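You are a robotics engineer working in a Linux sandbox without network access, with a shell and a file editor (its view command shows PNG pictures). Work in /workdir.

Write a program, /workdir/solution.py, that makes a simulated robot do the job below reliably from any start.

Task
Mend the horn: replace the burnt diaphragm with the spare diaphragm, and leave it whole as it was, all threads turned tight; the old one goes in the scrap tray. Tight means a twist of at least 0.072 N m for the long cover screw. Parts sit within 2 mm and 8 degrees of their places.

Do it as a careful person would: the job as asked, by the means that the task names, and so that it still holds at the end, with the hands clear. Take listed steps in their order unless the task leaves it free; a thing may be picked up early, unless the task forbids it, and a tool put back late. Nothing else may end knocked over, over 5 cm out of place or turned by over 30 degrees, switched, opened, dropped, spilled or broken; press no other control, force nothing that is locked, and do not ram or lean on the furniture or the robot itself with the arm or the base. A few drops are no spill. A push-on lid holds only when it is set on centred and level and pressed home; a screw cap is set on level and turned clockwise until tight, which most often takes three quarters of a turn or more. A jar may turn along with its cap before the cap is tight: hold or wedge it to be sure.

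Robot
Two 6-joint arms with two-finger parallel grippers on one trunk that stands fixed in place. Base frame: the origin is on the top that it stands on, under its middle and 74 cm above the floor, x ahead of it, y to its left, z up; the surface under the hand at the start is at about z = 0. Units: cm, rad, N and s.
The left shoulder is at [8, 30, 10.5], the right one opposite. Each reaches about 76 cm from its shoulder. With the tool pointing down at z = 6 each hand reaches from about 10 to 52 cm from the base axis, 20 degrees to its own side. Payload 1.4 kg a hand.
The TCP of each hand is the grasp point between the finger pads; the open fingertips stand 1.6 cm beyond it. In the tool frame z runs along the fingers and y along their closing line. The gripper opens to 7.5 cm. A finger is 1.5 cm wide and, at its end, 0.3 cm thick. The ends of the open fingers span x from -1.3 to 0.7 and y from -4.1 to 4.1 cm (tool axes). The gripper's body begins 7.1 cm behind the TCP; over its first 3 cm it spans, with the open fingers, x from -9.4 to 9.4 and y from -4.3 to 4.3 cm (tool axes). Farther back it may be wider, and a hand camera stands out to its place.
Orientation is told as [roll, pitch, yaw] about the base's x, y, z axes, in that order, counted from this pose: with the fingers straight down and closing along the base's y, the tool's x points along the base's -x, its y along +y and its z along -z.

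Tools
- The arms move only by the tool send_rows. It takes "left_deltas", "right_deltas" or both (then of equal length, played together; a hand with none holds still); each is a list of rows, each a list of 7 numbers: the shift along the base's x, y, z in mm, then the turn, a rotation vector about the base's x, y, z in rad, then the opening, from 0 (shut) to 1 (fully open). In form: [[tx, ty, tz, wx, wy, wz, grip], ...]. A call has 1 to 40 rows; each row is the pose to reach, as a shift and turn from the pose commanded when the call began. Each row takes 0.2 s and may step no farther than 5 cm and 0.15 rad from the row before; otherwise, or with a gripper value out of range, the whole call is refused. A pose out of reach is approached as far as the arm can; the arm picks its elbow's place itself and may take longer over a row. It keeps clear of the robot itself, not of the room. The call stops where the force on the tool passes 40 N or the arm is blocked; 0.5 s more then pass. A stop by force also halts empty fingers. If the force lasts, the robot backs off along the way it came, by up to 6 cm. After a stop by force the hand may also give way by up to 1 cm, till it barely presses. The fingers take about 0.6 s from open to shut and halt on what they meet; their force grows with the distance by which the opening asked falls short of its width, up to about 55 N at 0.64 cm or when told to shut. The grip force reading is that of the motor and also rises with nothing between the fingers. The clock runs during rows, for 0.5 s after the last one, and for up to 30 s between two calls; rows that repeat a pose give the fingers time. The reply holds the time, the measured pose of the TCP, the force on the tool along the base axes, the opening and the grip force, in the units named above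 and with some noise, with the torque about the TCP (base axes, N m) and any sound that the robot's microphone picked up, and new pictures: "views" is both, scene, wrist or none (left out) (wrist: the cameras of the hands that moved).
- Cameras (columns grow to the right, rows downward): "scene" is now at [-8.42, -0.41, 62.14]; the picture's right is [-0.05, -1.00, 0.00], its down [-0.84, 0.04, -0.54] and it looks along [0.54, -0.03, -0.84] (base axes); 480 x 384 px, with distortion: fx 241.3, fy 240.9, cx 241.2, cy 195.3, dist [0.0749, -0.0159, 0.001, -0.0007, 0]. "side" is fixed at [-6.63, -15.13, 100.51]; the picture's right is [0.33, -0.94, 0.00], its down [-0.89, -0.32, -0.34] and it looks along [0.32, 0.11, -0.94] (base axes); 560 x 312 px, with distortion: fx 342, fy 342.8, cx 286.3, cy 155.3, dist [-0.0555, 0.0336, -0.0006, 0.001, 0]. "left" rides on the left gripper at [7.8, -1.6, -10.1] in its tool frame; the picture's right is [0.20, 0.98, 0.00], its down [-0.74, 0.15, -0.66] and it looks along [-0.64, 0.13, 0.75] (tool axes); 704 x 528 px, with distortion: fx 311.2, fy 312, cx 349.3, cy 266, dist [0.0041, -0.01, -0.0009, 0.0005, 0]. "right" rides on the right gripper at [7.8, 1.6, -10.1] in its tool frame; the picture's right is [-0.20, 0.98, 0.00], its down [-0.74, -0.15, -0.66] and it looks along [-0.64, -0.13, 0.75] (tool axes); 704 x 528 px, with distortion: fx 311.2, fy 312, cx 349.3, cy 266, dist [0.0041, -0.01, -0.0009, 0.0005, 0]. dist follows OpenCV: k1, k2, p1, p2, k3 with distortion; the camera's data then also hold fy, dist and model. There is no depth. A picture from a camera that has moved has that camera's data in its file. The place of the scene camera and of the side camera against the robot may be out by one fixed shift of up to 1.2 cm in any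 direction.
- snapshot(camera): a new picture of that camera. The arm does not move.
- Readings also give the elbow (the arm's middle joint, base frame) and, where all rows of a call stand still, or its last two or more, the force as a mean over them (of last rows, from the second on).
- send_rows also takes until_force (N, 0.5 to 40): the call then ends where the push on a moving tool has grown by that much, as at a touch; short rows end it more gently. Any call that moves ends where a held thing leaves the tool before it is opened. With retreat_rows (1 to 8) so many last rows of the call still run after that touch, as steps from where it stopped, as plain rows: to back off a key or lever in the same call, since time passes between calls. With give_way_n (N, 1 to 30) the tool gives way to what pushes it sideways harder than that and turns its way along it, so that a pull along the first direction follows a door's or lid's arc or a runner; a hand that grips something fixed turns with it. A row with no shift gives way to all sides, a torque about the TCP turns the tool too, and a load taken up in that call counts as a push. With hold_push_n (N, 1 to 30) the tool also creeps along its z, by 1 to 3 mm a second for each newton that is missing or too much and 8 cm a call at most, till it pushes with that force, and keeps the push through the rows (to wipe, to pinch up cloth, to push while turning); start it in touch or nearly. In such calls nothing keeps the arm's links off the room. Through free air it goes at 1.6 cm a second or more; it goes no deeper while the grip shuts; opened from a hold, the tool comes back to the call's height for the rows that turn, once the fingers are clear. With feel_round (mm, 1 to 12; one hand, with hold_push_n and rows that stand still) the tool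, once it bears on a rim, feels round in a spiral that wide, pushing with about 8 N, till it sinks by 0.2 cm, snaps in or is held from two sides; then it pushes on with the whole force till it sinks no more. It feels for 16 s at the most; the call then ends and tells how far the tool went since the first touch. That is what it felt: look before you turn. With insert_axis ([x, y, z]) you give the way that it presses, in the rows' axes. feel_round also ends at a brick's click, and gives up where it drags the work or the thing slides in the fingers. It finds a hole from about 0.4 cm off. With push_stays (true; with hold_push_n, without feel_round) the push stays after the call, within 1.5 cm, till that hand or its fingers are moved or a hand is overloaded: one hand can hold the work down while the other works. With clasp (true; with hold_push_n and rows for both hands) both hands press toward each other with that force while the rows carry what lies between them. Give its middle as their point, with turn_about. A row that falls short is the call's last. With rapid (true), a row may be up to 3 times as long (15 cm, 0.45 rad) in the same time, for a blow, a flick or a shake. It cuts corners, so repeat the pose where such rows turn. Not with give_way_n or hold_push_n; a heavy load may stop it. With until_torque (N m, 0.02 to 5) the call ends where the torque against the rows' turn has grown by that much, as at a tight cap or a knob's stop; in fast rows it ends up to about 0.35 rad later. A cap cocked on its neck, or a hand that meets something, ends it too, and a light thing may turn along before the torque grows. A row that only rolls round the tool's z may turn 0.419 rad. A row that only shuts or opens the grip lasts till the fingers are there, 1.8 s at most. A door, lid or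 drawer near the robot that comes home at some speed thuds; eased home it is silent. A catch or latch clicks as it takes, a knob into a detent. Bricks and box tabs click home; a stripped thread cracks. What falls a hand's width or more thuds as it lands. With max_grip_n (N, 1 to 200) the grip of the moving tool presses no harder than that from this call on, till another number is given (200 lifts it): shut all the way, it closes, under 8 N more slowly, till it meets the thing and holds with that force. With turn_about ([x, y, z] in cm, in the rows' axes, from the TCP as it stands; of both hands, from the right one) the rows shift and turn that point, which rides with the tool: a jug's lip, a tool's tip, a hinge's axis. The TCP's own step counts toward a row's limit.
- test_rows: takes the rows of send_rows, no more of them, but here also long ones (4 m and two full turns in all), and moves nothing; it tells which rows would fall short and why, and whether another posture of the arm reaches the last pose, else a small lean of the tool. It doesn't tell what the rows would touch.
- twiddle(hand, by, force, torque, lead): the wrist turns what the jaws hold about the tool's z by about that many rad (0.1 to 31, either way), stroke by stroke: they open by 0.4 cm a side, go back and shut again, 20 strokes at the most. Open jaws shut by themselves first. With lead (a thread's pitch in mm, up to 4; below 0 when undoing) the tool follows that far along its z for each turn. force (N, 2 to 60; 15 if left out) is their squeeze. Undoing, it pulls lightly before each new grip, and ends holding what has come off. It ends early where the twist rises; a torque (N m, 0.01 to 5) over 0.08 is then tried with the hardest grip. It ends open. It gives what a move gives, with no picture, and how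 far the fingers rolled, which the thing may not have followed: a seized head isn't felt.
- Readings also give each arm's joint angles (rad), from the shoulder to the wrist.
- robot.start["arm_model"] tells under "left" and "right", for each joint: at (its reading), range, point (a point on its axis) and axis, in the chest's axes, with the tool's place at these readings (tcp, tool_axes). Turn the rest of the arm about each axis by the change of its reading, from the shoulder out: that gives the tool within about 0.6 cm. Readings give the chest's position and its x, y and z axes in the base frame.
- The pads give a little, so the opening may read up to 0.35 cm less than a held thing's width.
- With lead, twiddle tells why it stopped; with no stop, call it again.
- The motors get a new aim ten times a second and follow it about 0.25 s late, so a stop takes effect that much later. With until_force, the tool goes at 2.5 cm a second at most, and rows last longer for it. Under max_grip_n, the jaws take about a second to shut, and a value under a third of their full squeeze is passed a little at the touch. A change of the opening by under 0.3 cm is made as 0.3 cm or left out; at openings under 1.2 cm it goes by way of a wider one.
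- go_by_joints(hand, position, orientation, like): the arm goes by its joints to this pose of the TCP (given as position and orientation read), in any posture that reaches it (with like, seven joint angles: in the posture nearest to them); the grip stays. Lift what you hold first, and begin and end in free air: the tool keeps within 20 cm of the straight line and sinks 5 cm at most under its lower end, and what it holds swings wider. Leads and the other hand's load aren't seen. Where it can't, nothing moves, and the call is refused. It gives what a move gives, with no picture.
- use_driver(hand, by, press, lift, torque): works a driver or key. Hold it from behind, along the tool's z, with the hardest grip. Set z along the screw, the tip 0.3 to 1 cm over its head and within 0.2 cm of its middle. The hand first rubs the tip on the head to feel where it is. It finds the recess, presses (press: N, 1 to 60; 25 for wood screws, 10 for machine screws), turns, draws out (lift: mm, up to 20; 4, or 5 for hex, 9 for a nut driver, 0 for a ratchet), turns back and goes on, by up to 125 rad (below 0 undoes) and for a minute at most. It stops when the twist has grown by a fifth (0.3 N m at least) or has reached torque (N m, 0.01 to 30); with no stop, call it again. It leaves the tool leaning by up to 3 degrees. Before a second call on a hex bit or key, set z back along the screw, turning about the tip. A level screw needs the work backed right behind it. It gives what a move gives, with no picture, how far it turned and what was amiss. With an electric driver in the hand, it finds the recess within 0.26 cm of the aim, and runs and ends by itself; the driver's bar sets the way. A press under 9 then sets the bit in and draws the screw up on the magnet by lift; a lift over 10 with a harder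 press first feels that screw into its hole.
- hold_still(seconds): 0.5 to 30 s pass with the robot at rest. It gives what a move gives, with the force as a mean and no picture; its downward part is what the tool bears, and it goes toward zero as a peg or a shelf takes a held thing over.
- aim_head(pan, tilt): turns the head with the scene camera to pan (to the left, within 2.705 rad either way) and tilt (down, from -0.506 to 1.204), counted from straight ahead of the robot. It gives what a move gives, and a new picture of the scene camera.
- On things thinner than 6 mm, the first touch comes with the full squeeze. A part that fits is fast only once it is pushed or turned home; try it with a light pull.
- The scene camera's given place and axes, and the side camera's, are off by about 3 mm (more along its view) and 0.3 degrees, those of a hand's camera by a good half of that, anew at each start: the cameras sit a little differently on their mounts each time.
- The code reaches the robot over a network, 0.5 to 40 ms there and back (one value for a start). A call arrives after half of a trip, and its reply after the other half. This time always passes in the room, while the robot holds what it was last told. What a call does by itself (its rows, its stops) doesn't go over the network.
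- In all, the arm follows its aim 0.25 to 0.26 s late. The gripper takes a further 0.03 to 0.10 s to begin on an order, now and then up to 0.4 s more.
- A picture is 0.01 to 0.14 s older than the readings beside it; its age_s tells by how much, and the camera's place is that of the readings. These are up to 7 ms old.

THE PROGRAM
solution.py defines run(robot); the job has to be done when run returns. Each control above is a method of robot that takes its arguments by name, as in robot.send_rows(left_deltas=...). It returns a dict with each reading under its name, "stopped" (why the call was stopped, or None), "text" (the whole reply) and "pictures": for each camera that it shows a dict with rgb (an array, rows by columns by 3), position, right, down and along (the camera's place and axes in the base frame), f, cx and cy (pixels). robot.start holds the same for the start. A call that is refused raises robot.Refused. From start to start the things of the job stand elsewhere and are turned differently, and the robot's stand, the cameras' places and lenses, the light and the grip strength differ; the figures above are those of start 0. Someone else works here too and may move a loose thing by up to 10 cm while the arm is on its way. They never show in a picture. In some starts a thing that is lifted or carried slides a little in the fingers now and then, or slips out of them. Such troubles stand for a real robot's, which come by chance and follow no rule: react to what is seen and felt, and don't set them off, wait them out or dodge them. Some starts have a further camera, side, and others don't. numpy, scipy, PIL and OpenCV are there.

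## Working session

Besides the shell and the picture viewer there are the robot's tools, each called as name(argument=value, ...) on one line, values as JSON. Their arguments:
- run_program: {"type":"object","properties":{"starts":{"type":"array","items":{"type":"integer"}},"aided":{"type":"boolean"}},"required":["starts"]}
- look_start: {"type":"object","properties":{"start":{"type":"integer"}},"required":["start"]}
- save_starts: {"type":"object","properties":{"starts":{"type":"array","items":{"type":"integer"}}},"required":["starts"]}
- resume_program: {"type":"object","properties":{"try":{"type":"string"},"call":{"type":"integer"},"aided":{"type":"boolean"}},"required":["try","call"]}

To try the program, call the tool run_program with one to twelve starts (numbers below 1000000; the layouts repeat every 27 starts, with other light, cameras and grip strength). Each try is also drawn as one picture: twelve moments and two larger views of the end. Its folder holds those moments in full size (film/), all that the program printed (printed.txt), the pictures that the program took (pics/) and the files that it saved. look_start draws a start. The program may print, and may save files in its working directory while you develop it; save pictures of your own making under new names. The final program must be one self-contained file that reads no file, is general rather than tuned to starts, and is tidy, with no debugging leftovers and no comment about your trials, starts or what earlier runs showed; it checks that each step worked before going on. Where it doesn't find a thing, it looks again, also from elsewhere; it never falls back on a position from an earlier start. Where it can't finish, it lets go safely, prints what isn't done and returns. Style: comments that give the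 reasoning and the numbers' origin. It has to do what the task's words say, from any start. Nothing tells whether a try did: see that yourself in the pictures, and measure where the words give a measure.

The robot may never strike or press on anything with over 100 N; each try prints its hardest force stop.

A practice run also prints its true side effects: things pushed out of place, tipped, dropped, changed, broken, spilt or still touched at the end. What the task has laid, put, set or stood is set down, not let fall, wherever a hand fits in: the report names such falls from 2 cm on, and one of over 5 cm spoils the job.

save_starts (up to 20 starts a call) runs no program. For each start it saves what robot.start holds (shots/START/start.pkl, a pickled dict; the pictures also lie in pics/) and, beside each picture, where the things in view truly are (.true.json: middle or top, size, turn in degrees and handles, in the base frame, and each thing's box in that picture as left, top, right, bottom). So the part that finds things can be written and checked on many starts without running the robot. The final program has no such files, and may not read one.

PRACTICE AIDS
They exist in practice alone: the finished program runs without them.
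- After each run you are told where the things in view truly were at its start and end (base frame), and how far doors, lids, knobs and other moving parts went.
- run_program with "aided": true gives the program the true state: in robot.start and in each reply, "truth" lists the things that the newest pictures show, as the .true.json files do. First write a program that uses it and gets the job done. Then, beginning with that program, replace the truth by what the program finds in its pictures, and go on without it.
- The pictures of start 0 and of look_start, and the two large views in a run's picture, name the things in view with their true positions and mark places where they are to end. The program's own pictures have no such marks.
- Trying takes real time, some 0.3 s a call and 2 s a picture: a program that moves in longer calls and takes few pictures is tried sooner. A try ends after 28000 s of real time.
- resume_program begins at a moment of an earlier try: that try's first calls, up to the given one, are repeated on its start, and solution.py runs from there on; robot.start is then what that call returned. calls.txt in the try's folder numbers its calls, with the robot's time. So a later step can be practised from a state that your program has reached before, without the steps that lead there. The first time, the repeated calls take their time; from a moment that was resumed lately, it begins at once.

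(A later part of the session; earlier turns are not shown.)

```bash
cd /workdir; cat src/e_bench.py src/d_models.py
```

```text
# ---------------------------------------------------------------- finding things and moving among them

FLAT = np.array([0, 0, .02, .003, .003, 0])     # how well a thing on the table keeps to its plane
NUDGE = np.array([.8, .8, 0, 0, 0, .1])         # how far a touch may push a thing along the table
SLIP = np.repeat([.4, .1], 3)                   # how far a thing may shift in the fingers or in the horn
LEAFLET_FACE = np.array([-.85, 0, .53])         # the leaflet leans back by a little over 30 degrees


class Bench:
    """The arms and the things on the table."""

    def __init__(self, robot):
        self.robot, self.belief = robot, Belief()
        self.arms = self.left, self.right = [Arm(robot, self.belief, side) for side in ('left', 'right')]
        self.things = {name: Thing(self.belief, name, solids) for name, solids in MODELS.items()}
        self.horn, self.cover, self.ring, self.burnt, self.spare, self.driver, self.block, self.tray, self.pad = \
            list(self.things.values())[:9]
        self.diaphragms = self.burnt, self.spare
        self.false_leads = []
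        self.back = 70.     # how far ahead the table is free

    def known(self, *but):
        return [thing for thing in self.things.values() if thing.found and thing not in but]

    def other(self, arm):
        return self.left if arm is self.right else self.right

    def making_way(self, arm):
        """The other arm, unless it holds something: plans need not mind where it is now."""
        return [] if self.other(arm).held else [self.other(arm)]

    def picture(self, arm):
        view, other = arm.view(), self.other(arm)
        hide_spheres(view, other.spheres(other.q, other.hand(load=False), True))
        return view

    def overview(self):
        """The head camera's picture of the whole table, with the arms swung out of its way."""
        for arm in self.arms:
            self.travel(arm, arm.folded(-.8 * arm.mirror))
        view = View(self.robot.aim_head(pan=-.15, tilt=.95)['pictures']['scene'])
        for arm in self.arms:
            hide_spheres(view, arm.spheres(arm.q, arm.hand(load=False), True))
        return view

    def fit(self, view, arm, thing, again=False):
        """Refine a thing's pose by a picture from that hand; False if it isn't seen."""
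        camera = inv(arm.pose @ arm.mount)
        guess, others = camera @ thing.pose, [(t.solids, camera @ t.pose) for t in self.known(thing)]
        G = thing.slopes() - carried(arm.pose, thing.pose) @ arm.slopes()
        # The models and the camera's mount are good to about 0.2 mm and 0.1 degree.
        doubt = G @ self.belief.cov @ G.T + np.diag(np.repeat([.02, .002], 3) ** 2)
        fit, upset = Fit(view, thing.solids, guess, doubt, others), (0, np.zeros(6))
        turn = tab_turn(view, thing.solids, fit.pose, others) if thing in self.diaphragms and not again else 0
        if turn:
            thing.local = thing.local @ upright(0 * UP, turn + gap(guess, fit.pose)[5])
            thing.loosen([0, 0, 0, 0, 0, .04])
            return self.fit(view, arm, thing, again=True)
        # Where that fits poorly, a joint may have jumped across its backlash, as it does when its load
        # changes sides; or the thing may have been nudged or have slid in the fingers.
        unsure = [a for a in self.arms if a not in view.gauged and abs(G[:, a.place]).max() > 1e-6]
        joints = np.hstack([np.zeros((6, 0)), *(G[:, a.place][:, :6] for a in unsure)])
        upsets = [(2 * Arm.BACKLASH, np.zeros(6))] * bool(unsure) + [(2 * Arm.BACKLASH, NUDGE if thing.holder is None else SLIP)]
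        for jump, move in upsets:
            if fit.share < .85:
                wider = Fit(view, thing.solids, guess, doubt + jump ** 2 * joints @ joints.T + np.diag(move ** 2), others)
                if wider.sound() and wider.count > 1.2 * fit.count + 3:
                    fit, upset = wider, (jump, move)
        if not fit.sound():
            return False
        view.gauged += unsure
        for jumper in unsure:
            jumper.loosen(upset[0])
        thing.loosen(upset[1])
        self.belief.update(G, fit.prior, gap(guess, fit.pose), fit.doubt)
        return True

    def see(self, arm, *things):
        """Take a picture with that hand and refine these things by it; gives those that were seen."""
        view = self.picture(arm)
        return [thing for thing in things if self.fit(view, arm, thing)]

    def leads(self, view, label, thing):
        """The poses from which a fit of a thing is worth trying."""
        if thing in self.diaphragms:
            leads = [lead @ upright(0 * UP, turn) for lead in dark_rings(view, thing is self.spare)[:5]
                     for turn in (0, -.3, .3)]
        elif thing is self.ring or thing is self.horn and self.cover.holder is not thing:
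            # With no colour to go by, the 10 cm round its last place are combed.
            leads = [upright([*thing.pose[:2, 3] + step, 0], yaw_of(thing.pose))
                     for step in itertools.product((0, -4, 4, -8, 8, -12, 12), repeat=2)]
        else:
            colour, spot, areas, turns = SIGNS[thing.name]
            yaw = yaw_of(thing.pose) if thing is self.cover else 0
            leads = [upright(place, yaw + np.radians(turn)) @ shift(*-np.array(spot))
                     for place in patches(view, label, colour, spot[2], areas) for turn in turns]
        return [lead for lead in leads if self.may_stand(thing, lead[:3, 3])]

    def may_stand(self, thing, place):
        """Whether a place is in reach, not taken by something else and not yet looked at in vain."""
        return (min(np.linalg.norm(place[:2] - arm.points[0, :2]) for arm in self.arms) < 56
                and all(solid.distance(place[None])[0] > 1 for solid in FIXTURES)
                and all(np.linalg.norm(place - lead) > 3 for t, lead in self.false_leads if t is thing)
                and all(solid.distance(apply(inv(t.pose), [place + .6 * UP]))[0] > .3
                        for t in self.known(thing, self.pad) if t.holder is None for solid in t.solids))

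    def search(self, view, thing):
        """Look all over a picture for a thing that stands on the table; False if it isn't there."""
        label, camera = labels(view), inv(view.pose)
        riders = [t for t in self.things.values() if t.holder is thing]
        others = [(t.solids, camera @ t.pose) for t in self.known(thing, *riders)]
        # A diaphragm may lie on the pad or aslant on its edge.
        rest = np.array([0, 0, .5, .12, .12, 0]) if thing in self.diaphragms else FLAT
        doubt = np.diag(np.array([1.5, 1.5, .6, .03, .03, .3]) ** 2 + rest ** 2)
        best, pose = .35, None
        for lead in self.leads(view, label, thing):
            T = camera @ lead
            if thing in self.diaphragms and T[2, 3] > 50:
                # From this far its edges blur together, so the lead is taken on trust if it is in sight.
                if pose is None and cast(others, apply(T, [UP]))[0][0] > 1:
                    pose = lead
                continue
            fit = Fit(view, thing.solids, T, doubt, others + [(t.solids, T @ t.local) for t in riders])
            if fit.share > best and fit.count > 15:
                scene = [(thing.solids, fit.pose), *((t.solids, fit.pose @ t.local) for t in riders)]
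                rating = fit.share * agreement(view, label, scene)
                if rating > best:
                    best, pose = rating, view.pose @ fit.pose
        if pose is not None:
            # The head camera's place may be out by 1.2 cm, and a hand's as much before its first look.
            thing.put(upright([*pose[:2, 3], 0], yaw_of(pose)), rest + [1.2, 1.2, 0, 0, 0, .1])
        return pose is not None

    def hunt(self, thing):
        """Find a thing with the head camera or else with the hands', which also see behind the horn."""
        if self.search(self.overview(), thing):
            return
        for swing, arm in itertools.product((1., .4, -.3), self.arms):
            if not arm.held:
                self.travel(arm, arm.folded(swing * arm.mirror) + [0, .14, .05, 0, 0, 0])
                view = self.picture(arm)
                if thing is not self.horn and self.horn.found:
                    self.fit(view, arm, self.horn)
                    view.pose = arm.pose @ arm.mount
                if self.search(view, thing):
                    return
        raise GiveUp(f'the {thing.name} is nowhere to be seen')

    def viewpoints(self, arm, thing):
        """Readings from which that hand's camera has a clear sight of a thing, the nearest first."""
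        middle = apply(thing.pose, (thing.corners.min(0) + thing.corners.max(0)) / 2)
        others = [(t.solids, t.pose) for t in self.known(thing, arm.held) if t.holder is not thing]
        others.append(([Drum('black', 8, (0, 17), arm.points[0, :2])], np.eye(4)))     # the arm's own shoulder
        # A load hides the middle of the picture, so a hand that holds something looks past it.
        aside = 8 if arm.held else 0
        for (tilt, back, height), swing in itertools.product(
                ((.3, 2, 11), (.3, 4, 16), (.6, 9, 16), (.6, 13, 22), (.6, 14, 26), (.1, -1, 9)), (0, .6, -.6, 1.2, -1.2)):
            pose = upright([*middle[:2], 0], arm.bearing(middle) + swing) @ hand_pose([-back, aside, height], 0, tilt)
            q, eye = arm.reach(pose), (pose @ arm.mount)[:3, 3]
            if q is not None and self.room(arm, [q], ignore=self.making_way(arm))[0] > 3:
                rays = middle + [[2, 0, 0], [-2, 0, 0], [0, 2, 0], [0, -2, 0]] - eye
                if cast([(solids, shift(*-eye) @ T) for solids, T in others], rays)[0].min() > .95:
                    yield q

    def inspect(self, thing, *arms):
        """Look at a standing thing with the first of arms that can, and find it again if it isn't there."""
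        for _ in range(4):
            for arm, q in itertools.islice(((arm, q) for arm in arms for q in self.viewpoints(arm, thing)), 2):
                self.stand_back(self.other(arm))
                self.travel(arm, q)
                view, before = self.picture(arm), thing.pose
                # A diaphragm's round outline fits at any turn, so its turn is always sought anew.
                if thing not in self.diaphragms and self.fit(view, arm, thing):
                    return
                if self.search(view, thing) and self.fit(view, arm, thing):
                    if np.linalg.norm(gap(before, thing.pose)[:2]) < 4:
                        return
                    break
            else:
                self.false_leads.append((thing, thing.pose[:3, 3]))
                self.hunt(thing)
        raise GiveUp(f'the {thing.name} can not be seen well')

    def room(self, arm, readings, hand=None, ignore=()):
        """At each of these readings, the least distance from the arm and its load to anything else."""
        hand, other = arm.hand() if hand is None else hand, self.other(arm)
        spheres = np.array([arm.spheres(q, hand) for q in readings])
        points = spheres[..., :3].reshape(-1, 3)
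        gaps = [points[:, 2], (points - [self.back, 0, 0]) @ LEAFLET_FACE]
        gaps += [solid.distance(points) for solid in FIXTURES]
        if other not in ignore:
            # The robot itself keeps its arms about 2 cm farther apart than they need.
            far = other.spheres(other.q, other.hand(), True)
            gaps.append((cdist(points, far[:, :3]) - far[:, 3]).min(1) - 2)
        for thing in self.known(arm.held, other.held, *ignore):
            local = apply(inv(thing.pose), points)
            gaps += [solid.distance(local) for solid in thing.solids]
        return (np.min(gaps, 0).reshape(len(readings), -1) - spheres[..., 3]).min(1)

    def way(self, arm, stop):
        """A short way to the readings stop that keeps 2 cm from everything, or less only near its ends."""
        ends = arm.q, stop
        rooms = self.room(arm, ends)

        def free(a, b):
            readings = np.linspace(a, b, int(abs(b - a).max() / .05) + 2)
            near = np.min([room + 8 * abs(readings - end).max(1) for room, end in zip(rooms, ends)], 0)
            return (self.room(arm, readings) > np.minimum(near, 2.2) - .2).all()

        def turnings(q, draws):
            lifted = [q - SHOULDER * lift for lift in (0, .12, .25, .4)]
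            drawn_in = [q + share * (arm.folded(q[0] * arm.mirror) - q) for share in (.5, 1)]
            drawn = lifted[2] + np.random.default_rng(0).normal(0, [.2, .2, .2, .3, .2, .7], (draws, 6))
            options = np.clip([*lifted, *drawn_in, *drawn], arm.limits[:, 0] + .04, arm.limits[:, 1] - .04)
            return [q, *(option for option in options[1:] if free(q, option))]

        if free(*ends):
            return [stop]
        for draws in (0, 40):
            ways = [np.array([arm.q, a, b, stop]) for a, b in itertools.product(*(turnings(q, draws) for q in ends))]
            for way in sorted(ways, key=lambda way: np.linalg.norm(np.diff(way, axis=0) * [1, 1, 1, .5, .5, .3], axis=1).sum()):
                if free(way[1], way[2]):
                    return [b for a, b in zip(way, way[1:]) if (a != b).any()]
        raise GiveUp(f'there is no free way for the {arm.side} arm')

    def travel(self, arm, goal):
        """Move to a pose or to joint readings, round whatever is in the way."""
        stop = goal if goal.shape == (6,) else arm.reach(goal)
        if stop is None:
            raise GiveUp(f'the {arm.side} hand can not reach {goal[:3, 3].round(1)}')
        for _ in range(3):
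            if abs(stop - arm.q).max() < .025 or arm.glide(self.way(arm, stop)):
                return
        raise GiveUp(f'the {arm.side} arm is held up on its way')

    def stand_back(self, arm):
        """Take an empty hand out of the other's way."""
        if not arm.held:
            self.travel(arm, arm.folded(-.3 * arm.mirror))

    def survey(self):
        """Fold the arms away and find what is on the table."""
        for arm in self.arms:
            # Nothing is known yet, so each arm rises in its own plane with its fingers drawn in.
            arm.grip(1.5)
            arm.glide([arm.q - .45 * SHOULDER, arm.folded(0)])
            arm.grip(7.5)
        self.cover.put(shift(z=PLATE), [.04, .04, .02, .003, .003, .01], self.horn)
        self.driver.put(shift(*STAND), [.15, .15, .03, .02, .02, .1], self.block)
        view = self.overview()
        for name in ('horn', 'tool block', 'scrap tray', 'screw block', 'pad', 'bottle', 'spare diaphragm'):
            self.search(view, self.things[name])
        for thing in (self.horn, self.block, self.tray, self.spare):
            if not thing.found:
                self.hunt(thing)
        # The leaflet stands behind all the other things, with a finger's breadth to spare at least.
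        self.back = max(self.horn.pose[0, 3] + 11, self.spare.pose[0, 3] + 5.5)
        # The horn is large and plain to see, so it is the best thing to gauge each arm's errors by.
        for arm in self.arms:
            self.inspect(self.horn, arm)


# ---------------------------------------------------------------- models
# Sizes were measured from pictures taken all round each thing.

# The horn: origin on the table under its axis, x toward the far screw, red dot toward -y.
PLATE = 7.8
BOLTS = [4.1 * np.array([np.cos(a), np.sin(a)]) for a in np.radians([0, 120, -120])]
HORN = [Box('black', 6, 8, (0, .4), trim=1, step=.5),
        Drum('black', 4.8, (0, 1.6), edges=''), Drum('black', 3., (0, 4.8), edges=''),
        Drum('steel', 5., (4.8, 5.4)), Drum('black', 5.2, (5.4, 7)), Drum('steel', 5., (7, PLATE)),
        Drum('steel', 3.45, (PLATE, PLATE + .35), bore=2.94, edges=''),
        Drum('red', .36, (PLATE, PLATE + .01), (0, -4.46), edges='t', step=.15),
        Drum('black', 1.76, (PLATE, PLATE + .01), edges='t'),
        *[Drum('black', .23, (PLATE, PLATE + .01), at, edges='t') for at in BOLTS]]

# The horn's parts, each with its origin in the middle of its underside.
COVER = [Drum('blue', 3.97, (0, 2.42)), Drum('blue', 1.96, (2.2, 3.75), edges='s'),
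         Drum('blue', 1.81, (3, 4.02), edges='t'), *[Drum('blue', .74, (0, 2.5), at) for at in BOLTS],
         *[Drum('chrome', .45, (2.5, 3.3), at, edges='') for at in BOLTS]]
RING = [Drum('bright', 2.8, (-.03, .87), bore=2.08, edges='tbsij', step=.2)]
FRAME = [Drum('black', 2.8, (.03, 1.17), bore=1.83, step=.2), Drum('black', 2., (1, 1.33), bore=1.83, edges='i'),
         Box('red', .43, (-3.5, -2.6), (.03, .84), step=.12), Box('bright', .43, (2.6, 3.5), (.03, .84), step=.12)]
SPARE = [*FRAME, Drum('gold', 1.63, (0, 1.04), edges='')]
BURNT = [*FRAME, Drum('black', 1.83, (0, 1.04), edges='')]

# The driver: origin at its tip, z up the shaft, the way bar's green end toward +y.
BAR = 10.25
DRIVER = [Box('green', 2.09, 2.09, (11.22, 22), fillet=.6), Box('black', 2.11, 1.3, (12.66, 19.09), step=.2),
          Drum('black', 1.43, (9.6, 11.22), edges='s', step=.15), Drum('black', 1., (8.6, 9.6), edges=''),
          Box('green', .4, (0, 3), (BAR - .5, BAR + .5), step=0), Box('red', .4, (-3, 0), (BAR - .5, BAR + .5), step=0),
          Rod(.3, (2.3, 8.6)), Rod(.27, (.5, 2.3))]

# The other things, each with its origin on the table under its middle. The tool block lies along x
# and has the plain screwdriver in its far hole; STAND is the place of the driver's tip in it.
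STAND = np.array([-4.15, 0, .6])
BLOCK = [Box('wood', 9.5, 3.5, (0, 7), step=.5), Drum('chrome', .3, (7, 10), (4.15, 0), edges=''),
         Drum('yellow', 1.5, (10, 19.6), (4.15, 0), edges='')]
TRAY = [Box('red', 6.2, 6.2, (0, .4), step=0),
        *[Box('red', x, y, (0, 3), trim=.5, step=.5) for wall in ((-6.5, -6.2), (6.2, 6.5))
          for x, y in ((wall, 6.5), (6.5, wall))]]
SCREW_BLOCK = [Box('wood', 2, 4.8, (0, 2.6))]
PAD = [Box('pink', 4, 4, (0, .8))]
BOTTLE = [Drum('bright', 1.7, (0, 6), edges='s'), Drum('blue', .95, (6.4, 8.2))]

MODELS = {'horn': HORN, 'cover': COVER, 'ring': RING, 'burnt diaphragm': BURNT, 'spare diaphragm': SPARE,
          'driver': DRIVER, 'tool block': BLOCK, 'scrap tray': TRAY, 'pad': PAD,
          'screw block': SCREW_BLOCK, 'bottle': BOTTLE}

# How a thing is picked out where its place isn't known: the colour of a patch on it, the patch's
# middle in the thing's axes, its area in cm2, and the turns in degrees from which a fit is tried.
SIGNS = {
    'horn': ('blue', (0, 0, 10), (20, 110), (-30, 0, 30)),
    'tool block': ('wood', (0, 0, 5), (50, 400), (-60, -40, -20, 0, 20, 40, 60)),
    'scrap tray': ('red', (0, 0, 1.5), (50, 260), (-30, 0, 30)),
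    'screw block': ('wood', (0, 0, 1.5), (20, 80), (-60, -30, 0, 30, 60, 90)),
    'pad': ('pink', (0, 0, .6), (20, 90), (-30, 0, 30)),
    'bottle': ('blue', (0, 0, 7.5), (1.5, 9), (0,)),
    'cover': ('blue', (0, 0, 2), (20, 110), (-40, 0, 40))}

# The robot's own fixed parts: the post of the head with its flange, and the foot of each arm with
# the space over its mounting plate that the robot keeps the hands out of (mapped with test_rows).
FIXTURES = [Drum('black', 3.5, (0, 70)), Drum('black', 6, (0, 2)),
            *[Drum('black', 5.5, (0, 15), (6, y)) for y in (30, -30)],
            *[Box('black', (1, 9.5), (y - 9.7, y + 9.7), (0, 4.8)) for y in (30, -30)]]
```

```bash
cd /workdir; cat src/f_parts.py; cat dev/harness.py; cat dev/sd.py; cat dev/lg.sh dev/mk.sh dev/build.py
```

```text
# ---------------------------------------------------------------- handling the horn's parts

# seat: height of its underside in the horn. grip: height of the pinch on it; the fingers end 0.85 cm
# lower, just above what lies beneath. hover: height over the seat at which it touches nothing yet.
# The weights (N) are reckoned from how far the wrist gives under each.
Part = collections.namedtuple('Part', 'seat grip width opening squeeze hover weight')
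DIAPHRAGM = Part(PLATE, 1.5, 5.4, 7.5, 15, .7, .1)
PARTS = {'cover': Part(PLATE, 3.45, 3.9, 5.4, 20, .9, .9), 'ring': Part(9., 1.25, 5.4, 7.5, 15, .5, .3),
         'burnt diaphragm': DIAPHRAGM, 'spare diaphragm': DIAPHRAGM}
LEAN = .6       # the fingers' lean at which the left hand reaches over the horn wherever that stands
SLIDE = np.array([.12, .02, .12, .01, .03, .01])    # how far a part may slide in the fingers (tool axes)

# A way to hold a part: the arm, and the pose of its hand in the part's axes.
Grip = collections.namedtuple('Grip', 'arm pose')


class Fitter(Bench):
    """Moves parts between the horn and the table."""

    def __init__(self, robot):
        super().__init__(robot)
        self.failed = []    # (arm, pose of its hand) of each grip that went wrong

    def seat_of(self, part):
        return self.horn.pose @ shift(z=PARTS[part.name].seat)

    def cramped(self, place):
        """Whether a place is so near an arm's foot that the robot's guard may refuse a grip there."""
        return min(np.linalg.norm(place[:2, 3] - arm.points[0, :2]) for arm in self.arms) < 21

    def opening(self, part, place):
        return PARTS[part.name].width + 1 if self.cramped(place) else PARTS[part.name].opening

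    def space(self, part, grip, place):
        """The room round the open hand at a part in that place, and on its way down; -1 if it is out of reach."""
        arm, pose = grip.arm, place @ grip.pose
        if abs(wrap(heading_of(pose) - arm.bearing(pose[:3, 3]))) > 1.8:
            return -1
        low = arm.reach(pose)
        high = None if low is None else arm.solve(shift(z=4) @ pose, low)
        if high is None:
            return -1
        hand = hand_spheres(arm.mirror, self.opening(part, place), False)
        return self.room(arm, np.linspace(low, high, 3), hand, [part, *self.making_way(arm)]).min()

    def grips(self, part, options, place, needed=.7):
        """The grips (arm, heading, tilt) of options for which there is room with the part in that place.

        The roomiest come first, but those like one that has failed come last.
        """
        def failures(grip):
            return sum(arm is grip.arm and np.linalg.norm(gap(place @ grip.pose, pose) * np.repeat([1, 10], 3)) < 3
                       for arm, pose in self.failed)

        grips = [Grip(arm, hand_pose(PARTS[part.name].grip * UP, heading, tilt) @ shift(*-PINCH))
                 for arm, heading, tilt in options]
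        rated = [(min(self.space(part, grip, place), 2), grip) for grip in grips]
        return [grip for space, grip in sorted(rated, key=lambda pair: 5 * failures(pair[1]) - pair[0]) if space > needed]

    def permitted(self, part, grips):
        """Those of the grips that the robot's guard allows where the part lies."""
        if not self.cramped(part.pose):
            return grips
        for arm in self.arms:
            self.stand_back(arm)
            if not arm.held:
                arm.grip(self.opening(part, part.pose))
        return [grip for grip in grips if grip.arm.permits(part.pose @ grip.pose)]

    def horn_heading(self):
        """The left hand's heading at the horn: straight from its arm, but well off the diaphragm's tabs."""
        return np.clip(self.left.bearing(self.horn.pose[:3, 3]) - yaw_of(self.horn.pose), -1.3, -.9)

    def horn_grips(self, part, place, needed=.7):
        """The left hand's grips on a part in that place that also serve at the horn."""
        options = [(self.left, self.horn_heading() + swing, LEAN) for swing in (0, -.1, .1, -.2, .2)]
        return [grip for grip in self.grips(part, options, place, needed)
                if self.left.reach(shift(z=4) @ self.seat_of(part) @ grip.pose) is not None]

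    def any_grips(self, part, arms):
        """The grips by which a part can be lifted from where it lies."""
        if part.holder is self.horn:
            return self.horn_grips(part, part.pose)
        # Closing within 40 degrees of the line of a diaphragm's tabs would meet the tabs.
        headings = [a for a in np.radians(range(0, 360, 15)) if part not in self.diaphragms or abs(np.sin(a)) > .64]
        options = []
        for arm, tilt in itertools.product(arms, (.3, .1, LEAN, .75, -.2, -.4)):
            ahead = arm.bearing(part.pose[:3, 3]) - yaw_of(part.pose)
            options += [(arm, heading, tilt) for heading in sorted(headings, key=lambda a: abs(wrap(a - ahead)))]
        return self.permitted(part, self.grips(part, options, part.pose))

    def spots(self, part):
        """Free places on the table in easy reach of the left hand, the roomier and nearer first."""
        foot = self.left.points[0] * [1, 1, 0]
        spots = np.array([foot + radius * np.array([np.cos(a), np.sin(a), 0])
                          for radius in range(26, 47, 4) for a in np.arange(-1.5, .9, .1)])
        gaps = [solid.distance(spots) for solid in FIXTURES]
        for thing in self.known(part):
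            gaps += [solid.distance(apply(inv(thing.pose), spots)) for solid in thing.solids]
            if thing is self.tray or thing.name in PARTS and thing.holder is None:
                # The hand's camera needs the 14 cm before each thing that the hand has yet to visit.
                toward = (foot - thing.pose[:3, 3]) / np.linalg.norm(foot - thing.pose[:3, 3])
                gaps.append(cdist(spots, thing.pose[:3, 3] + np.outer([6, 10, 14], toward)).min(1) - 2.5)
        free = np.min(gaps, 0) - abs(part.corners[:, :2]).max()
        cost = .1 * np.linalg.norm(spots - part.pose[:3, 3], axis=1) - np.minimum(free, 4)
        # The table ends beyond y = 50.
        usable = (free > 1.5) & (spots[:, 0] < self.back - 8) & (spots[:, 1] < 50)
        return [spots[k] for k in np.argsort(cost) if usable[k] and not self.cramped(upright(spots[k]))]

    def waiting_place(self, part, grips):
        """One of the grips, and a place for a part from which the left hand can later put it into the horn.

        If no single move turns it far enough, this gives one that turns it part of the way.
        """
        spots = self.spots(part)[:40]
        for needed, turns in ((1.9, (0, .35, -.35, .7, -.7)), (1.1, (0, .35, -.35, .7, -.7, 1.4, -1.4, 2.1, -2.1))):
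            for turn, spot in itertools.product(turns, spots):
                place = upright(spot, self.left.bearing(spot) - self.horn_heading() + turn)
                if abs(turn) > 1 or self.horn_grips(part, place, needed):
                    for grip in grips:
                        if self.space(part, grip, place) > needed:
                            return grip, place
        raise GiveUp(f'there is no room to move the {part.name}')

    def approach(self, part, grip):
        """Bring the open fingers round a part, looking on the way; False if that doesn't come off."""
        arm = grip.arm
        self.stand_back(self.other(arm))
        self.travel(arm, arm.above(part.pose @ grip.pose, 5))
        arm.grip(self.opening(part, part.pose))
        for rise in (2, 0, None):
            if part not in self.see(arm, *self.sights(part)):
                return False
            if rise is not None:
                arm.go(arm.above(part.pose @ grip.pose, rise), pace=.8)
        arm.settle(part.pose @ grip.pose, (.15, .15, .1), .025)
        return np.linalg.norm(gap(arm.pose, part.pose @ grip.pose)[:3]) < .5

    def sights(self, part):
        return [self.horn, part] if part.holder is self.horn else [part]

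    def pick(self, part, grip):
        """Take a part and lift it clear; False if it wasn't where expected or wasn't caught."""
        arm, size, holder, opening = grip.arm, PARTS[part.name], part.holder, self.opening(part, part.pose)
        if self.approach(part, grip):
            arm.grip(0, max_grip_n=size.squeeze)
            if abs(arm.width - size.width) < .35:
                self.take(arm, part)
                arm.forces['weight'] = (part.local[:3, 3], size.weight * UP)
                # A cover whose screws still hold comes up by their 4 mm of play only.
                if part is not self.cover or arm.dip(1.6) < .7:
                    arm.dip(3)
                    self.check_load(arm, *[holder] * bool(holder))
                    return True
                arm.dip(size.seat - part.pose[2, 3])
                part.hand_to(holder)
                arm.let_go(opening)
                arm.dip(3)
                raise HeldDown('a screw holds the cover down')
            arm.grip(opening)
        self.failed.append((arm, part.pose @ grip.pose))
        arm.dip(3)
        arm.grip(7.5)
        return False

    def take(self, arm, thing):
        """The fingers have closed on a thing, which moves it a little."""
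        arm.held, arm.held_width = thing, arm.width
        thing.hand_to(arm)
        thing.loosen([.1, .1, .05, .02, .02, .03])

    def check_load(self, arm, *others):
        """Look how the held part sits in the fingers now; gives those of the others that were seen."""
        view, part = self.picture(arm), arm.held
        part.loosen(SLIDE, arm.pose @ shift(*PINCH))
        self.fit(view, arm, part)
        return [thing for thing in others if self.fit(view, arm, thing)]

    def set_down(self, arm, place):
        """Stand the held part on the table or in the tray."""
        part = arm.held
        self.travel(arm, arm.above(place @ inv(part.local), 4.5))
        self.check_load(arm)
        arm.go(arm.above(place @ inv(part.local), 1.2))
        # Aiming 2.5 mm too low makes sure of the touch and presses with a newton or two.
        arm.dip(place[2, 3] - part.pose[2, 3] - .25)
        part.put(upright([*part.pose[:2, 3], place[2, 3]], yaw_of(part.pose)), FLAT + [.4, .4, 0, 0, 0, .03])
        arm.let_go(self.opening(part, place))
        arm.dip(3.5)
        self.see(arm, part)
        arm.grip(7.5)

    def sits(self, part, within):
        """Whether a part is within that distance of its seat, and level to 2 degrees and true to 5."""
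        miss = gap(self.seat_of(part), part.pose)
        return np.linalg.norm(miss[:3]) < within and np.linalg.norm(miss[3:5]) < .035 and (part is self.ring or abs(miss[5]) < .09)

    def seat(self, part):
        """Set the held part into the horn and let go; True if it then sits in its place."""
        arm, size = self.left, PARTS[part.name]

        def hover(rise):
            return arm.above(self.seat_of(part) @ inv(part.local), rise, part.local[:3, 3])

        for _ in range(3):
            self.travel(arm, hover(5))
            if self.check_load(arm, self.horn):
                break
            self.inspect(self.horn, arm)
        else:
            raise GiveUp(f'the horn can not be seen past the {part.name}')
        for rise in (2.8, size.hover):
            arm.go(hover(rise), pace=.8)
            self.check_load(arm, self.horn)
        for _ in range(3):
            arm.settle(hover(size.hover), (.06, .06, .15), .012, part.local[:3, 3])
            self.see(arm, self.horn, part)
            if np.linalg.norm((apply(arm.pose, part.local[:3, 3]) - apply(hover(size.hover), part.local[:3, 3]))[:2]) < .09:
                break
        arm.dip(size.seat - part.pose[2, 3] - .05, part.local[:3, 3])
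        # A part that has landed on the rim of its seat is eased sideways till it drops in.
        for _ in range(3):
            self.check_load(arm, self.horn)
            if self.sits(part, .13):
                break
            arm.settle(hover(-.05), (.06, .06, .1), .02, part.local[:3, 3], tries=3)
        part.put(shift(z=size.seat) @ upright(0 * UP, yaw_of(inv(self.horn.pose) @ part.pose)), np.repeat([.15, .03], 3), self.horn)
        arm.let_go(size.opening)
        arm.dip(3)
        seen = self.see(arm, self.horn, part)
        arm.grip(7.5)
        # The task allows 2 mm and 8 degrees; the rest is left for the camera's error.
        return part in seen and self.sits(part, .16)

    def nearest_arms(self, part):
        free = [arm for arm in self.arms if not arm.held]
        return sorted(free, key=lambda arm: np.linalg.norm(part.pose[:2, 3] - arm.points[0, :2]))

    def persist(self, part, attempt):
        """Repeat an attempt at a part till it works, finding the part anew each time."""
        for _ in range(7):
            if part.holder is None:
                self.inspect(part, *self.nearest_arms(part))
            try:
                if attempt(part):
                    return
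            except Dropped as trouble:
                print(f'{trouble}; looking for it')
                self.recover(part)
            if part.holder is self.horn:
                self.inspect(self.horn, self.left)
        raise GiveUp(f'the {part.name} could not be moved')

    def recover(self, part):
        """A part has fallen: it is looked for under the hand."""
        arm = part.holder
        part.put(upright([*part.pose[:2, 3], 0], yaw_of(part.pose)), FLAT + [2, 2, 0, 0, 0, .3])
        arm.let_go(7.5)

    def park_part(self, part):
        """Move a part to where it can wait for the left hand."""
        grip, place = self.waiting_place(part, self.any_grips(part, self.nearest_arms(part)))
        if not self.pick(part, grip):
            return False
        self.set_down(grip.arm, place)
        return True

    def make_ready(self, part):
        """True if the left hand can take a part the right way round for the horn; else it is moved."""
        if not self.cramped(part.pose) and self.horn_grips(part, part.pose, 1):
            return True
        self.park_part(part)
        return False

    def scrap(self, part):
        """Lay a part in the middle of the scrap tray."""
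        self.inspect(self.tray, self.left)
        grips = self.any_grips(part, [self.left])
        if not grips or not self.pick(part, grips[0]):
            return False
        self.inspect(self.tray, self.left)
        floor = apply(self.tray.pose, .4 * UP)
        places = [upright(floor, self.left.bearing(floor) - heading_of(grips[0].pose) + turn)
                  for turn in (0, .3, -.3, .6, -.6)]
        self.set_down(self.left, max(places, key=lambda place: min(self.space(part, grips[0], place), 1.3)))
        return abs(gap(self.tray.pose, part.pose)[:2]).max() < 3

    def install(self, part):
        """Put a part into the horn."""
        if part.holder is None and not self.make_ready(part):
            return False
        grips = self.horn_grips(part, part.pose)
        return bool(grips) and self.pick(part, grips[0]) and self.seat(part)
from lib import *
import functools,traceback
TN={'horn':('speaker horn',0),'cover':('blue driver cover',0),'ring':('ring',0),'burnt diaphragm':('burnt diaphragm',0),'spare diaphragm':('spare diaphragm',0),
    'driver':('electric cross screwdriver shaft',0),'tool block':('tool block',0),'scrap tray':('scrap tray',0),'pad':('pink',0),'screw block':('screw block',0),'bottle':('spirit',0)}
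class Rec:
    def __init__(s,r,n=0): s.r=r; s.start=r.start; s.Refused=r.Refused; s.last=dict(r.start); s.n=n; s.pic={}
    def __getattr__(s,k):
        if k.startswith('__') or k=='r': raise AttributeError(k)
        f=getattr(s.r,k)
        def g(**kw):
            o=f(**kw); s.last={**s.last,**o}; s.n+=1
            for c,p in (o.get('pictures') or {}).items(): s.pic=dict(n=s.n,k=s.pic.get('k',-1)+1,cam=c,meta={k:v for k,v in p.items() if k!='rgb'})
            if o.get('stopped'): print('   !! STOPPED',s.n,k,o['stopped'])
            for l in o['text'].split('\n'):
                if k!='test_rows' and l.strip() and not l.startswith(('left_','right_','left joints','right joints','chest','head','t:','picture')): print('   ##',s.n,l[:250])
            return o
        return g
def true_of(L,name):
    for t in L.get('truth') or []:
        if TN[name][0] in t['name'] and not(name=='ring' and 'ring' not in t['name'].split()): return t
def err(job,t):
    x=true_of(job.robot.last,t.name)
    if not x or not t.found: return ''
    P=t.pose
    if t.name=='driver': return 'ERR %s mm tilt %s'%(((P[:3,3]-x['pivot'])*10).round(1),((P[:2,2]-x['axis'][:2])*57).round(1))
    mid={'horn':(0,0,4.15),'cover':(.44,0,2),'ring':(0,0,.45),'tool block':(0,0,3.5),'scrap tray':(0,0,1.5),'pad':(0,0,.4),'screw block':(0,0,1.3),'bottle':(0,0,4.1)}.get(t.name,(0,0,.8))
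    return 'ERR %s mm yaw %.0f tilt %s'%(((apply(P,mid)-x['centre'])*10).round(1),np.degrees(wrap(yaw_of(P)-np.radians(x['yaw']+(0 if t.name=='tool block' else 90)))),x.get('tilt'))
_Fit=Fit; LAST=[]
import lib
class SpyFit(_Fit):
    def __init__(s,view,solids,guess,doubt,others=(),start=None):
        _Fit.__init__(s,view,solids,guess,doubt,others,start); s.args=(guess,doubt); LAST.append(s)
lib.Fit=SpyFit
DEPTH=[0]
def short(x):
    if isinstance(x,Arm): return x.side
    if isinstance(x,Thing): return x.name
    if isinstance(x,np.ndarray): return str((x[:3,3] if x.shape==(4,4) else x).round(2))
    if isinstance(x,(float,np.floating)): return '%.2f'%x
    if isinstance(x,Grip): return '%s h%.2f t%.2f'%(x.arm.side,heading_of(x.pose),np.arctan2(x.pose[:2,2]@[np.cos(heading_of(x.pose)),np.sin(heading_of(x.pose))],-x.pose[2,2]))
    if isinstance(x,list) and len(x)>4: return '[%d]'%len(x)
    if isinstance(x,(list,tuple)): return '('+','.join(short(y) for y in x)+')'
    if isinstance(x,View): return 'view'
    return str(x)[:40]
def traced(cls,name,result=False):
    f=getattr(cls,name)
    @functools.wraps(f)
    def g(s,*a,**k):
        tag=(s.side+'.' if isinstance(s,Arm) else '')+name+'('+', '.join(short(x) for x in a)+')'
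        if not result: print(' '*DEPTH[0]+'>',tag,'#%d t%.0f'%(s.robot.n,s.robot.last['t']),flush=True)
        DEPTH[0]+=1; n0=s.robot.n
        try: r=f(s,*a,**k)
        finally: DEPTH[0]-=1
        if result:
            x=''
            if isinstance(s,Arm): x='at %s w %.2f F %s calls %d'%(s.pose[:3,3],s.width,s.reply[s.side+'_ft_force'],s.robot.n-n0)
            if name=='search' and r: x='%s yaw %.0f %s'%(a[1].pose[:3,3],np.degrees(yaw_of(a[1].pose)),err(s,a[1]))
            print(' '*DEPTH[0]+'=',tag,short(r),x)
        elif r is not None and name not in('overview',): print(' '*DEPTH[0]+'<',name,short(r))
        return r
    setattr(cls,name,g)
for n in ('overview','hunt','inspect','pick','set_down','seat','recover','park_part','scrap','install','aim_driver','run_driver','drive','stand_back'):
    if n!='stand_back': traced(Job,n)
for n in ('search','waiting_place','drives_in'): traced(Job,n,True)
for n in ('settle','dip','grip'): traced(Arm,n,True)
_fit=Job.fit
def fit(job,view,arm,thing,*a,**k):
    cam=inv(arm.pose@arm.mount); poses={t.name:cam@t.pose for t in job.known()}
    if k.get('again'): print(' '*DEPTH[0]+'TURN again')
    LAST.clear(); r=_fit(job,view,arm,thing,*a,**k)
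    if not LAST: return r
    F=LAST[0]; guess,doubt=F.args; wide=0; n=job.robot.pic['n']
    for j,W in enumerate(LAST[1:]):
        if W.sound() and W.count>1.2*F.count+3: F=W; wide=2 if W.prior[5,5]-doubt[5,5]>.009 else 1
    print(' '*DEPTH[0]+('.' if r else 'X')+' wM'[wide],n,arm.side[0],thing.name,'%.2f/%d'%(F.share,F.count),'step',(gap(guess,F.pose)*[10,10,10,57,57,57]).round(1),'sd',(np.sqrt(np.diag(doubt))*[10,10,10,57,57,57]).round(1),err(job,thing))
    os.makedirs('fits',exist_ok=True); tag='fits/%03d_%s%s'%(n,thing.name.split()[0],'b' if a else '')
    cv2.imwrite(tag+'.jpg',draw(view,F,sc=2,pad=40))
    pickle.dump(dict(pic=job.robot.pic,hidden=np.packbits(view.hidden),guess=guess,doubt=doubt,poses=poses,name=thing.name,ok=r,cam=inv(cam),fit=F.pose,truth=job.robot.last.get('truth'),width=arm.width,mount=arm.mount),open(tag+'.pkl','wb'))
    LAST.clear(); return r
Job.fit=fit
_press=Job.press
def press(job,anchor,*F):
    _press(job,anchor,*F); L=job.robot.last
    print(' '*DEPTH[0]+'p',F,'tip',job.driver.pose[:3,3],'F',L['right_ft_force'],L['right_ft_torque'])
Job.press=press
_send=Arm.send
def send(a,aims,**o):
    q0,a0,s0=a.q.copy(),a.aim.copy(),a.slack[0]
    try: return _send(a,aims,**o)
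    finally:
        with open('sends.jsonl','a') as f: f.write(json.dumps(dict(n=a.robot.n,side=a.side,q0=q0.tolist(),a0=a0.tolist(),aims=np.array(aims).tolist(),q=a.q.tolist(),slack=a.slack[0],err=a.errors.tolist(),trim=a.trim.tolist(),strain=a.strain(a.q).tolist(),t=a.reply['t'],F=a.reply[a.side+'_ft_force'],w=a.width))+'\n')
Arm.send=send
def save(job,name):
    r=job.robot; job.robot=None; keep=[a.reply for a in job.arms]
    for a in job.arms: a.robot=None; a.reply={k:v for k,v in a.reply.items() if k!='pictures'}
    pickle.dump((job,r.n),open(name,'wb')); job.robot=r
    for a,k in zip(job.arms,keep): a.robot=r; a.reply=k
def load(robot,path):
    job,n=pickle.load(open(path,'rb')); job.robot=Rec(robot,n)
    for a in job.arms: a.robot=job.robot
    for k,v in (('failed',[]),):
        if not hasattr(job,k): setattr(job,k,v)
    for t in job.things.values(): t.solids=MODELS[t.name]
    return job
def main(robot,*a,**k):
    out=sys.stdout
    with open('log.txt','w',buffering=1) as f, contextlib.redirect_stdout(f): job=main_(robot,*a,**k)
    L=open('log.txt').read().split('\n'); c=collections.Counter(l.strip()[:2] for l in L)
    for l in L:
        if l.startswith(('FAILED','=== DONE','[')) or 'STOPPED' in l or 'slipped' in l: print(l[:200])
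    print('X',c['X '],'M',c['.M'],'pick False',sum('< pick False' in l for l in L),'seat False',sum('< seat False' in l for l in L),'run_driver',sum('> run_driver' in l for l in L),'hunt',sum('> hunt' in l for l in L))
def main_(robot,state=None,first=0,last=99):
    job=load(robot,state) if state else Job(Rec(robot)); t0=time.time()
    steps=job.steps()
    for k,(name,step) in enumerate(steps):
        if k<first: continue
        save(job,'s%d.pkl'%k); print('=== STEP',k,name,'call',job.robot.n,'t',job.robot.last['t'],'real %.0f'%(time.time()-t0),flush=True)
        if k>last: return job
        try: step()
        except Exception as e:
            print('FAILED',name,repr(e)); print(''.join(traceback.format_tb(e.__traceback__)[-6:]) if not isinstance(e,GiveUp) else [f.name for f in traceback.extract_tb(e.__traceback__) if f.name!='g']); return job
    print('=== DONE call',job.robot.n,'t',job.robot.last['t'],'real %.0f'%(time.time()-t0))
    return job
def load_fit(path):
    d=pickle.load(open(path,'rb')); run=os.path.dirname(os.path.dirname(path)); p=d['pic']
    k=p['k'] if 'k' in p else sorted({int(os.path.basename(x)[:3]) for x in glob.glob(run+'/fits/*.pkl')}).index(p['n'])
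    f=sorted((x for x in glob.glob(run+'/pics/*.png') if not os.path.basename(x).startswith('000')),key=lambda x:int(os.path.basename(x).split('_')[0]))[k]
    v=View({**p['meta'],'rgb':cv2.imread(f)[:,:,::-1]}); v.hidden=np.unpackbits(d['hidden']).reshape(v.hidden.shape)>0; v.pose=d['cam']; d['others']=[(MODELS[n],T) for n,T in d['poses'].items() if n!=d['name']]
    return v,d
import json,numpy as np,sys
np.set_printoptions(precision=0,suppress=True,linewidth=200)
run,a,b=sys.argv[1],int(sys.argv[2]),int(sys.argv[3])
f=lambda x:' '.join('%4.0f'%(1000*v) for v in x)
for l in open(f'/workdir/runs/{run}/sends.jsonl'):
    d=json.loads(l)
    if a<=d['n']<=b and (len(sys.argv)<5 or d['side'][0]==sys.argv[4]):
        A,q,q0,a0=np.array(d['aims'][-1]),np.array(d['q']),np.array(d['q0']),np.array(d['a0'])
        print(d['n'],d['side'][0],'daim',f(A-a0),'| dq',f(q-q0),'| lead',f(A-q-np.array(d['trim'])-np.array(d['strain'])),'| trim',f(d['trim']),'| str',f(d['strain']),d['F'])
# usage: lg.sh RUN [from-step] [to-step]  brief log
f=/workdir/runs/$1/log.txt; [ -f $f ] || f=/workdir/runs/$1/printed.txt
sed -n "/=== STEP ${2:-0} /,/=== STEP ${3:-99} /p" $f | cut -c1-${W:-170}
# usage: mk.sh [args of main]
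cat > /workdir/solution.py <<EE
import sys; sys.path.insert(0,'/workdir/dev')
import harness
def run(robot):
    harness.main(robot,$1)
EE
import glob,sys
def text(parts='abcdefgh'):
    return ''.join(open(f).read() for f in sorted(glob.glob('/workdir/src/[%s]_*.py'%parts)))
if __name__=='__main__':
    open('/workdir/solution.py','w').write(text())
```

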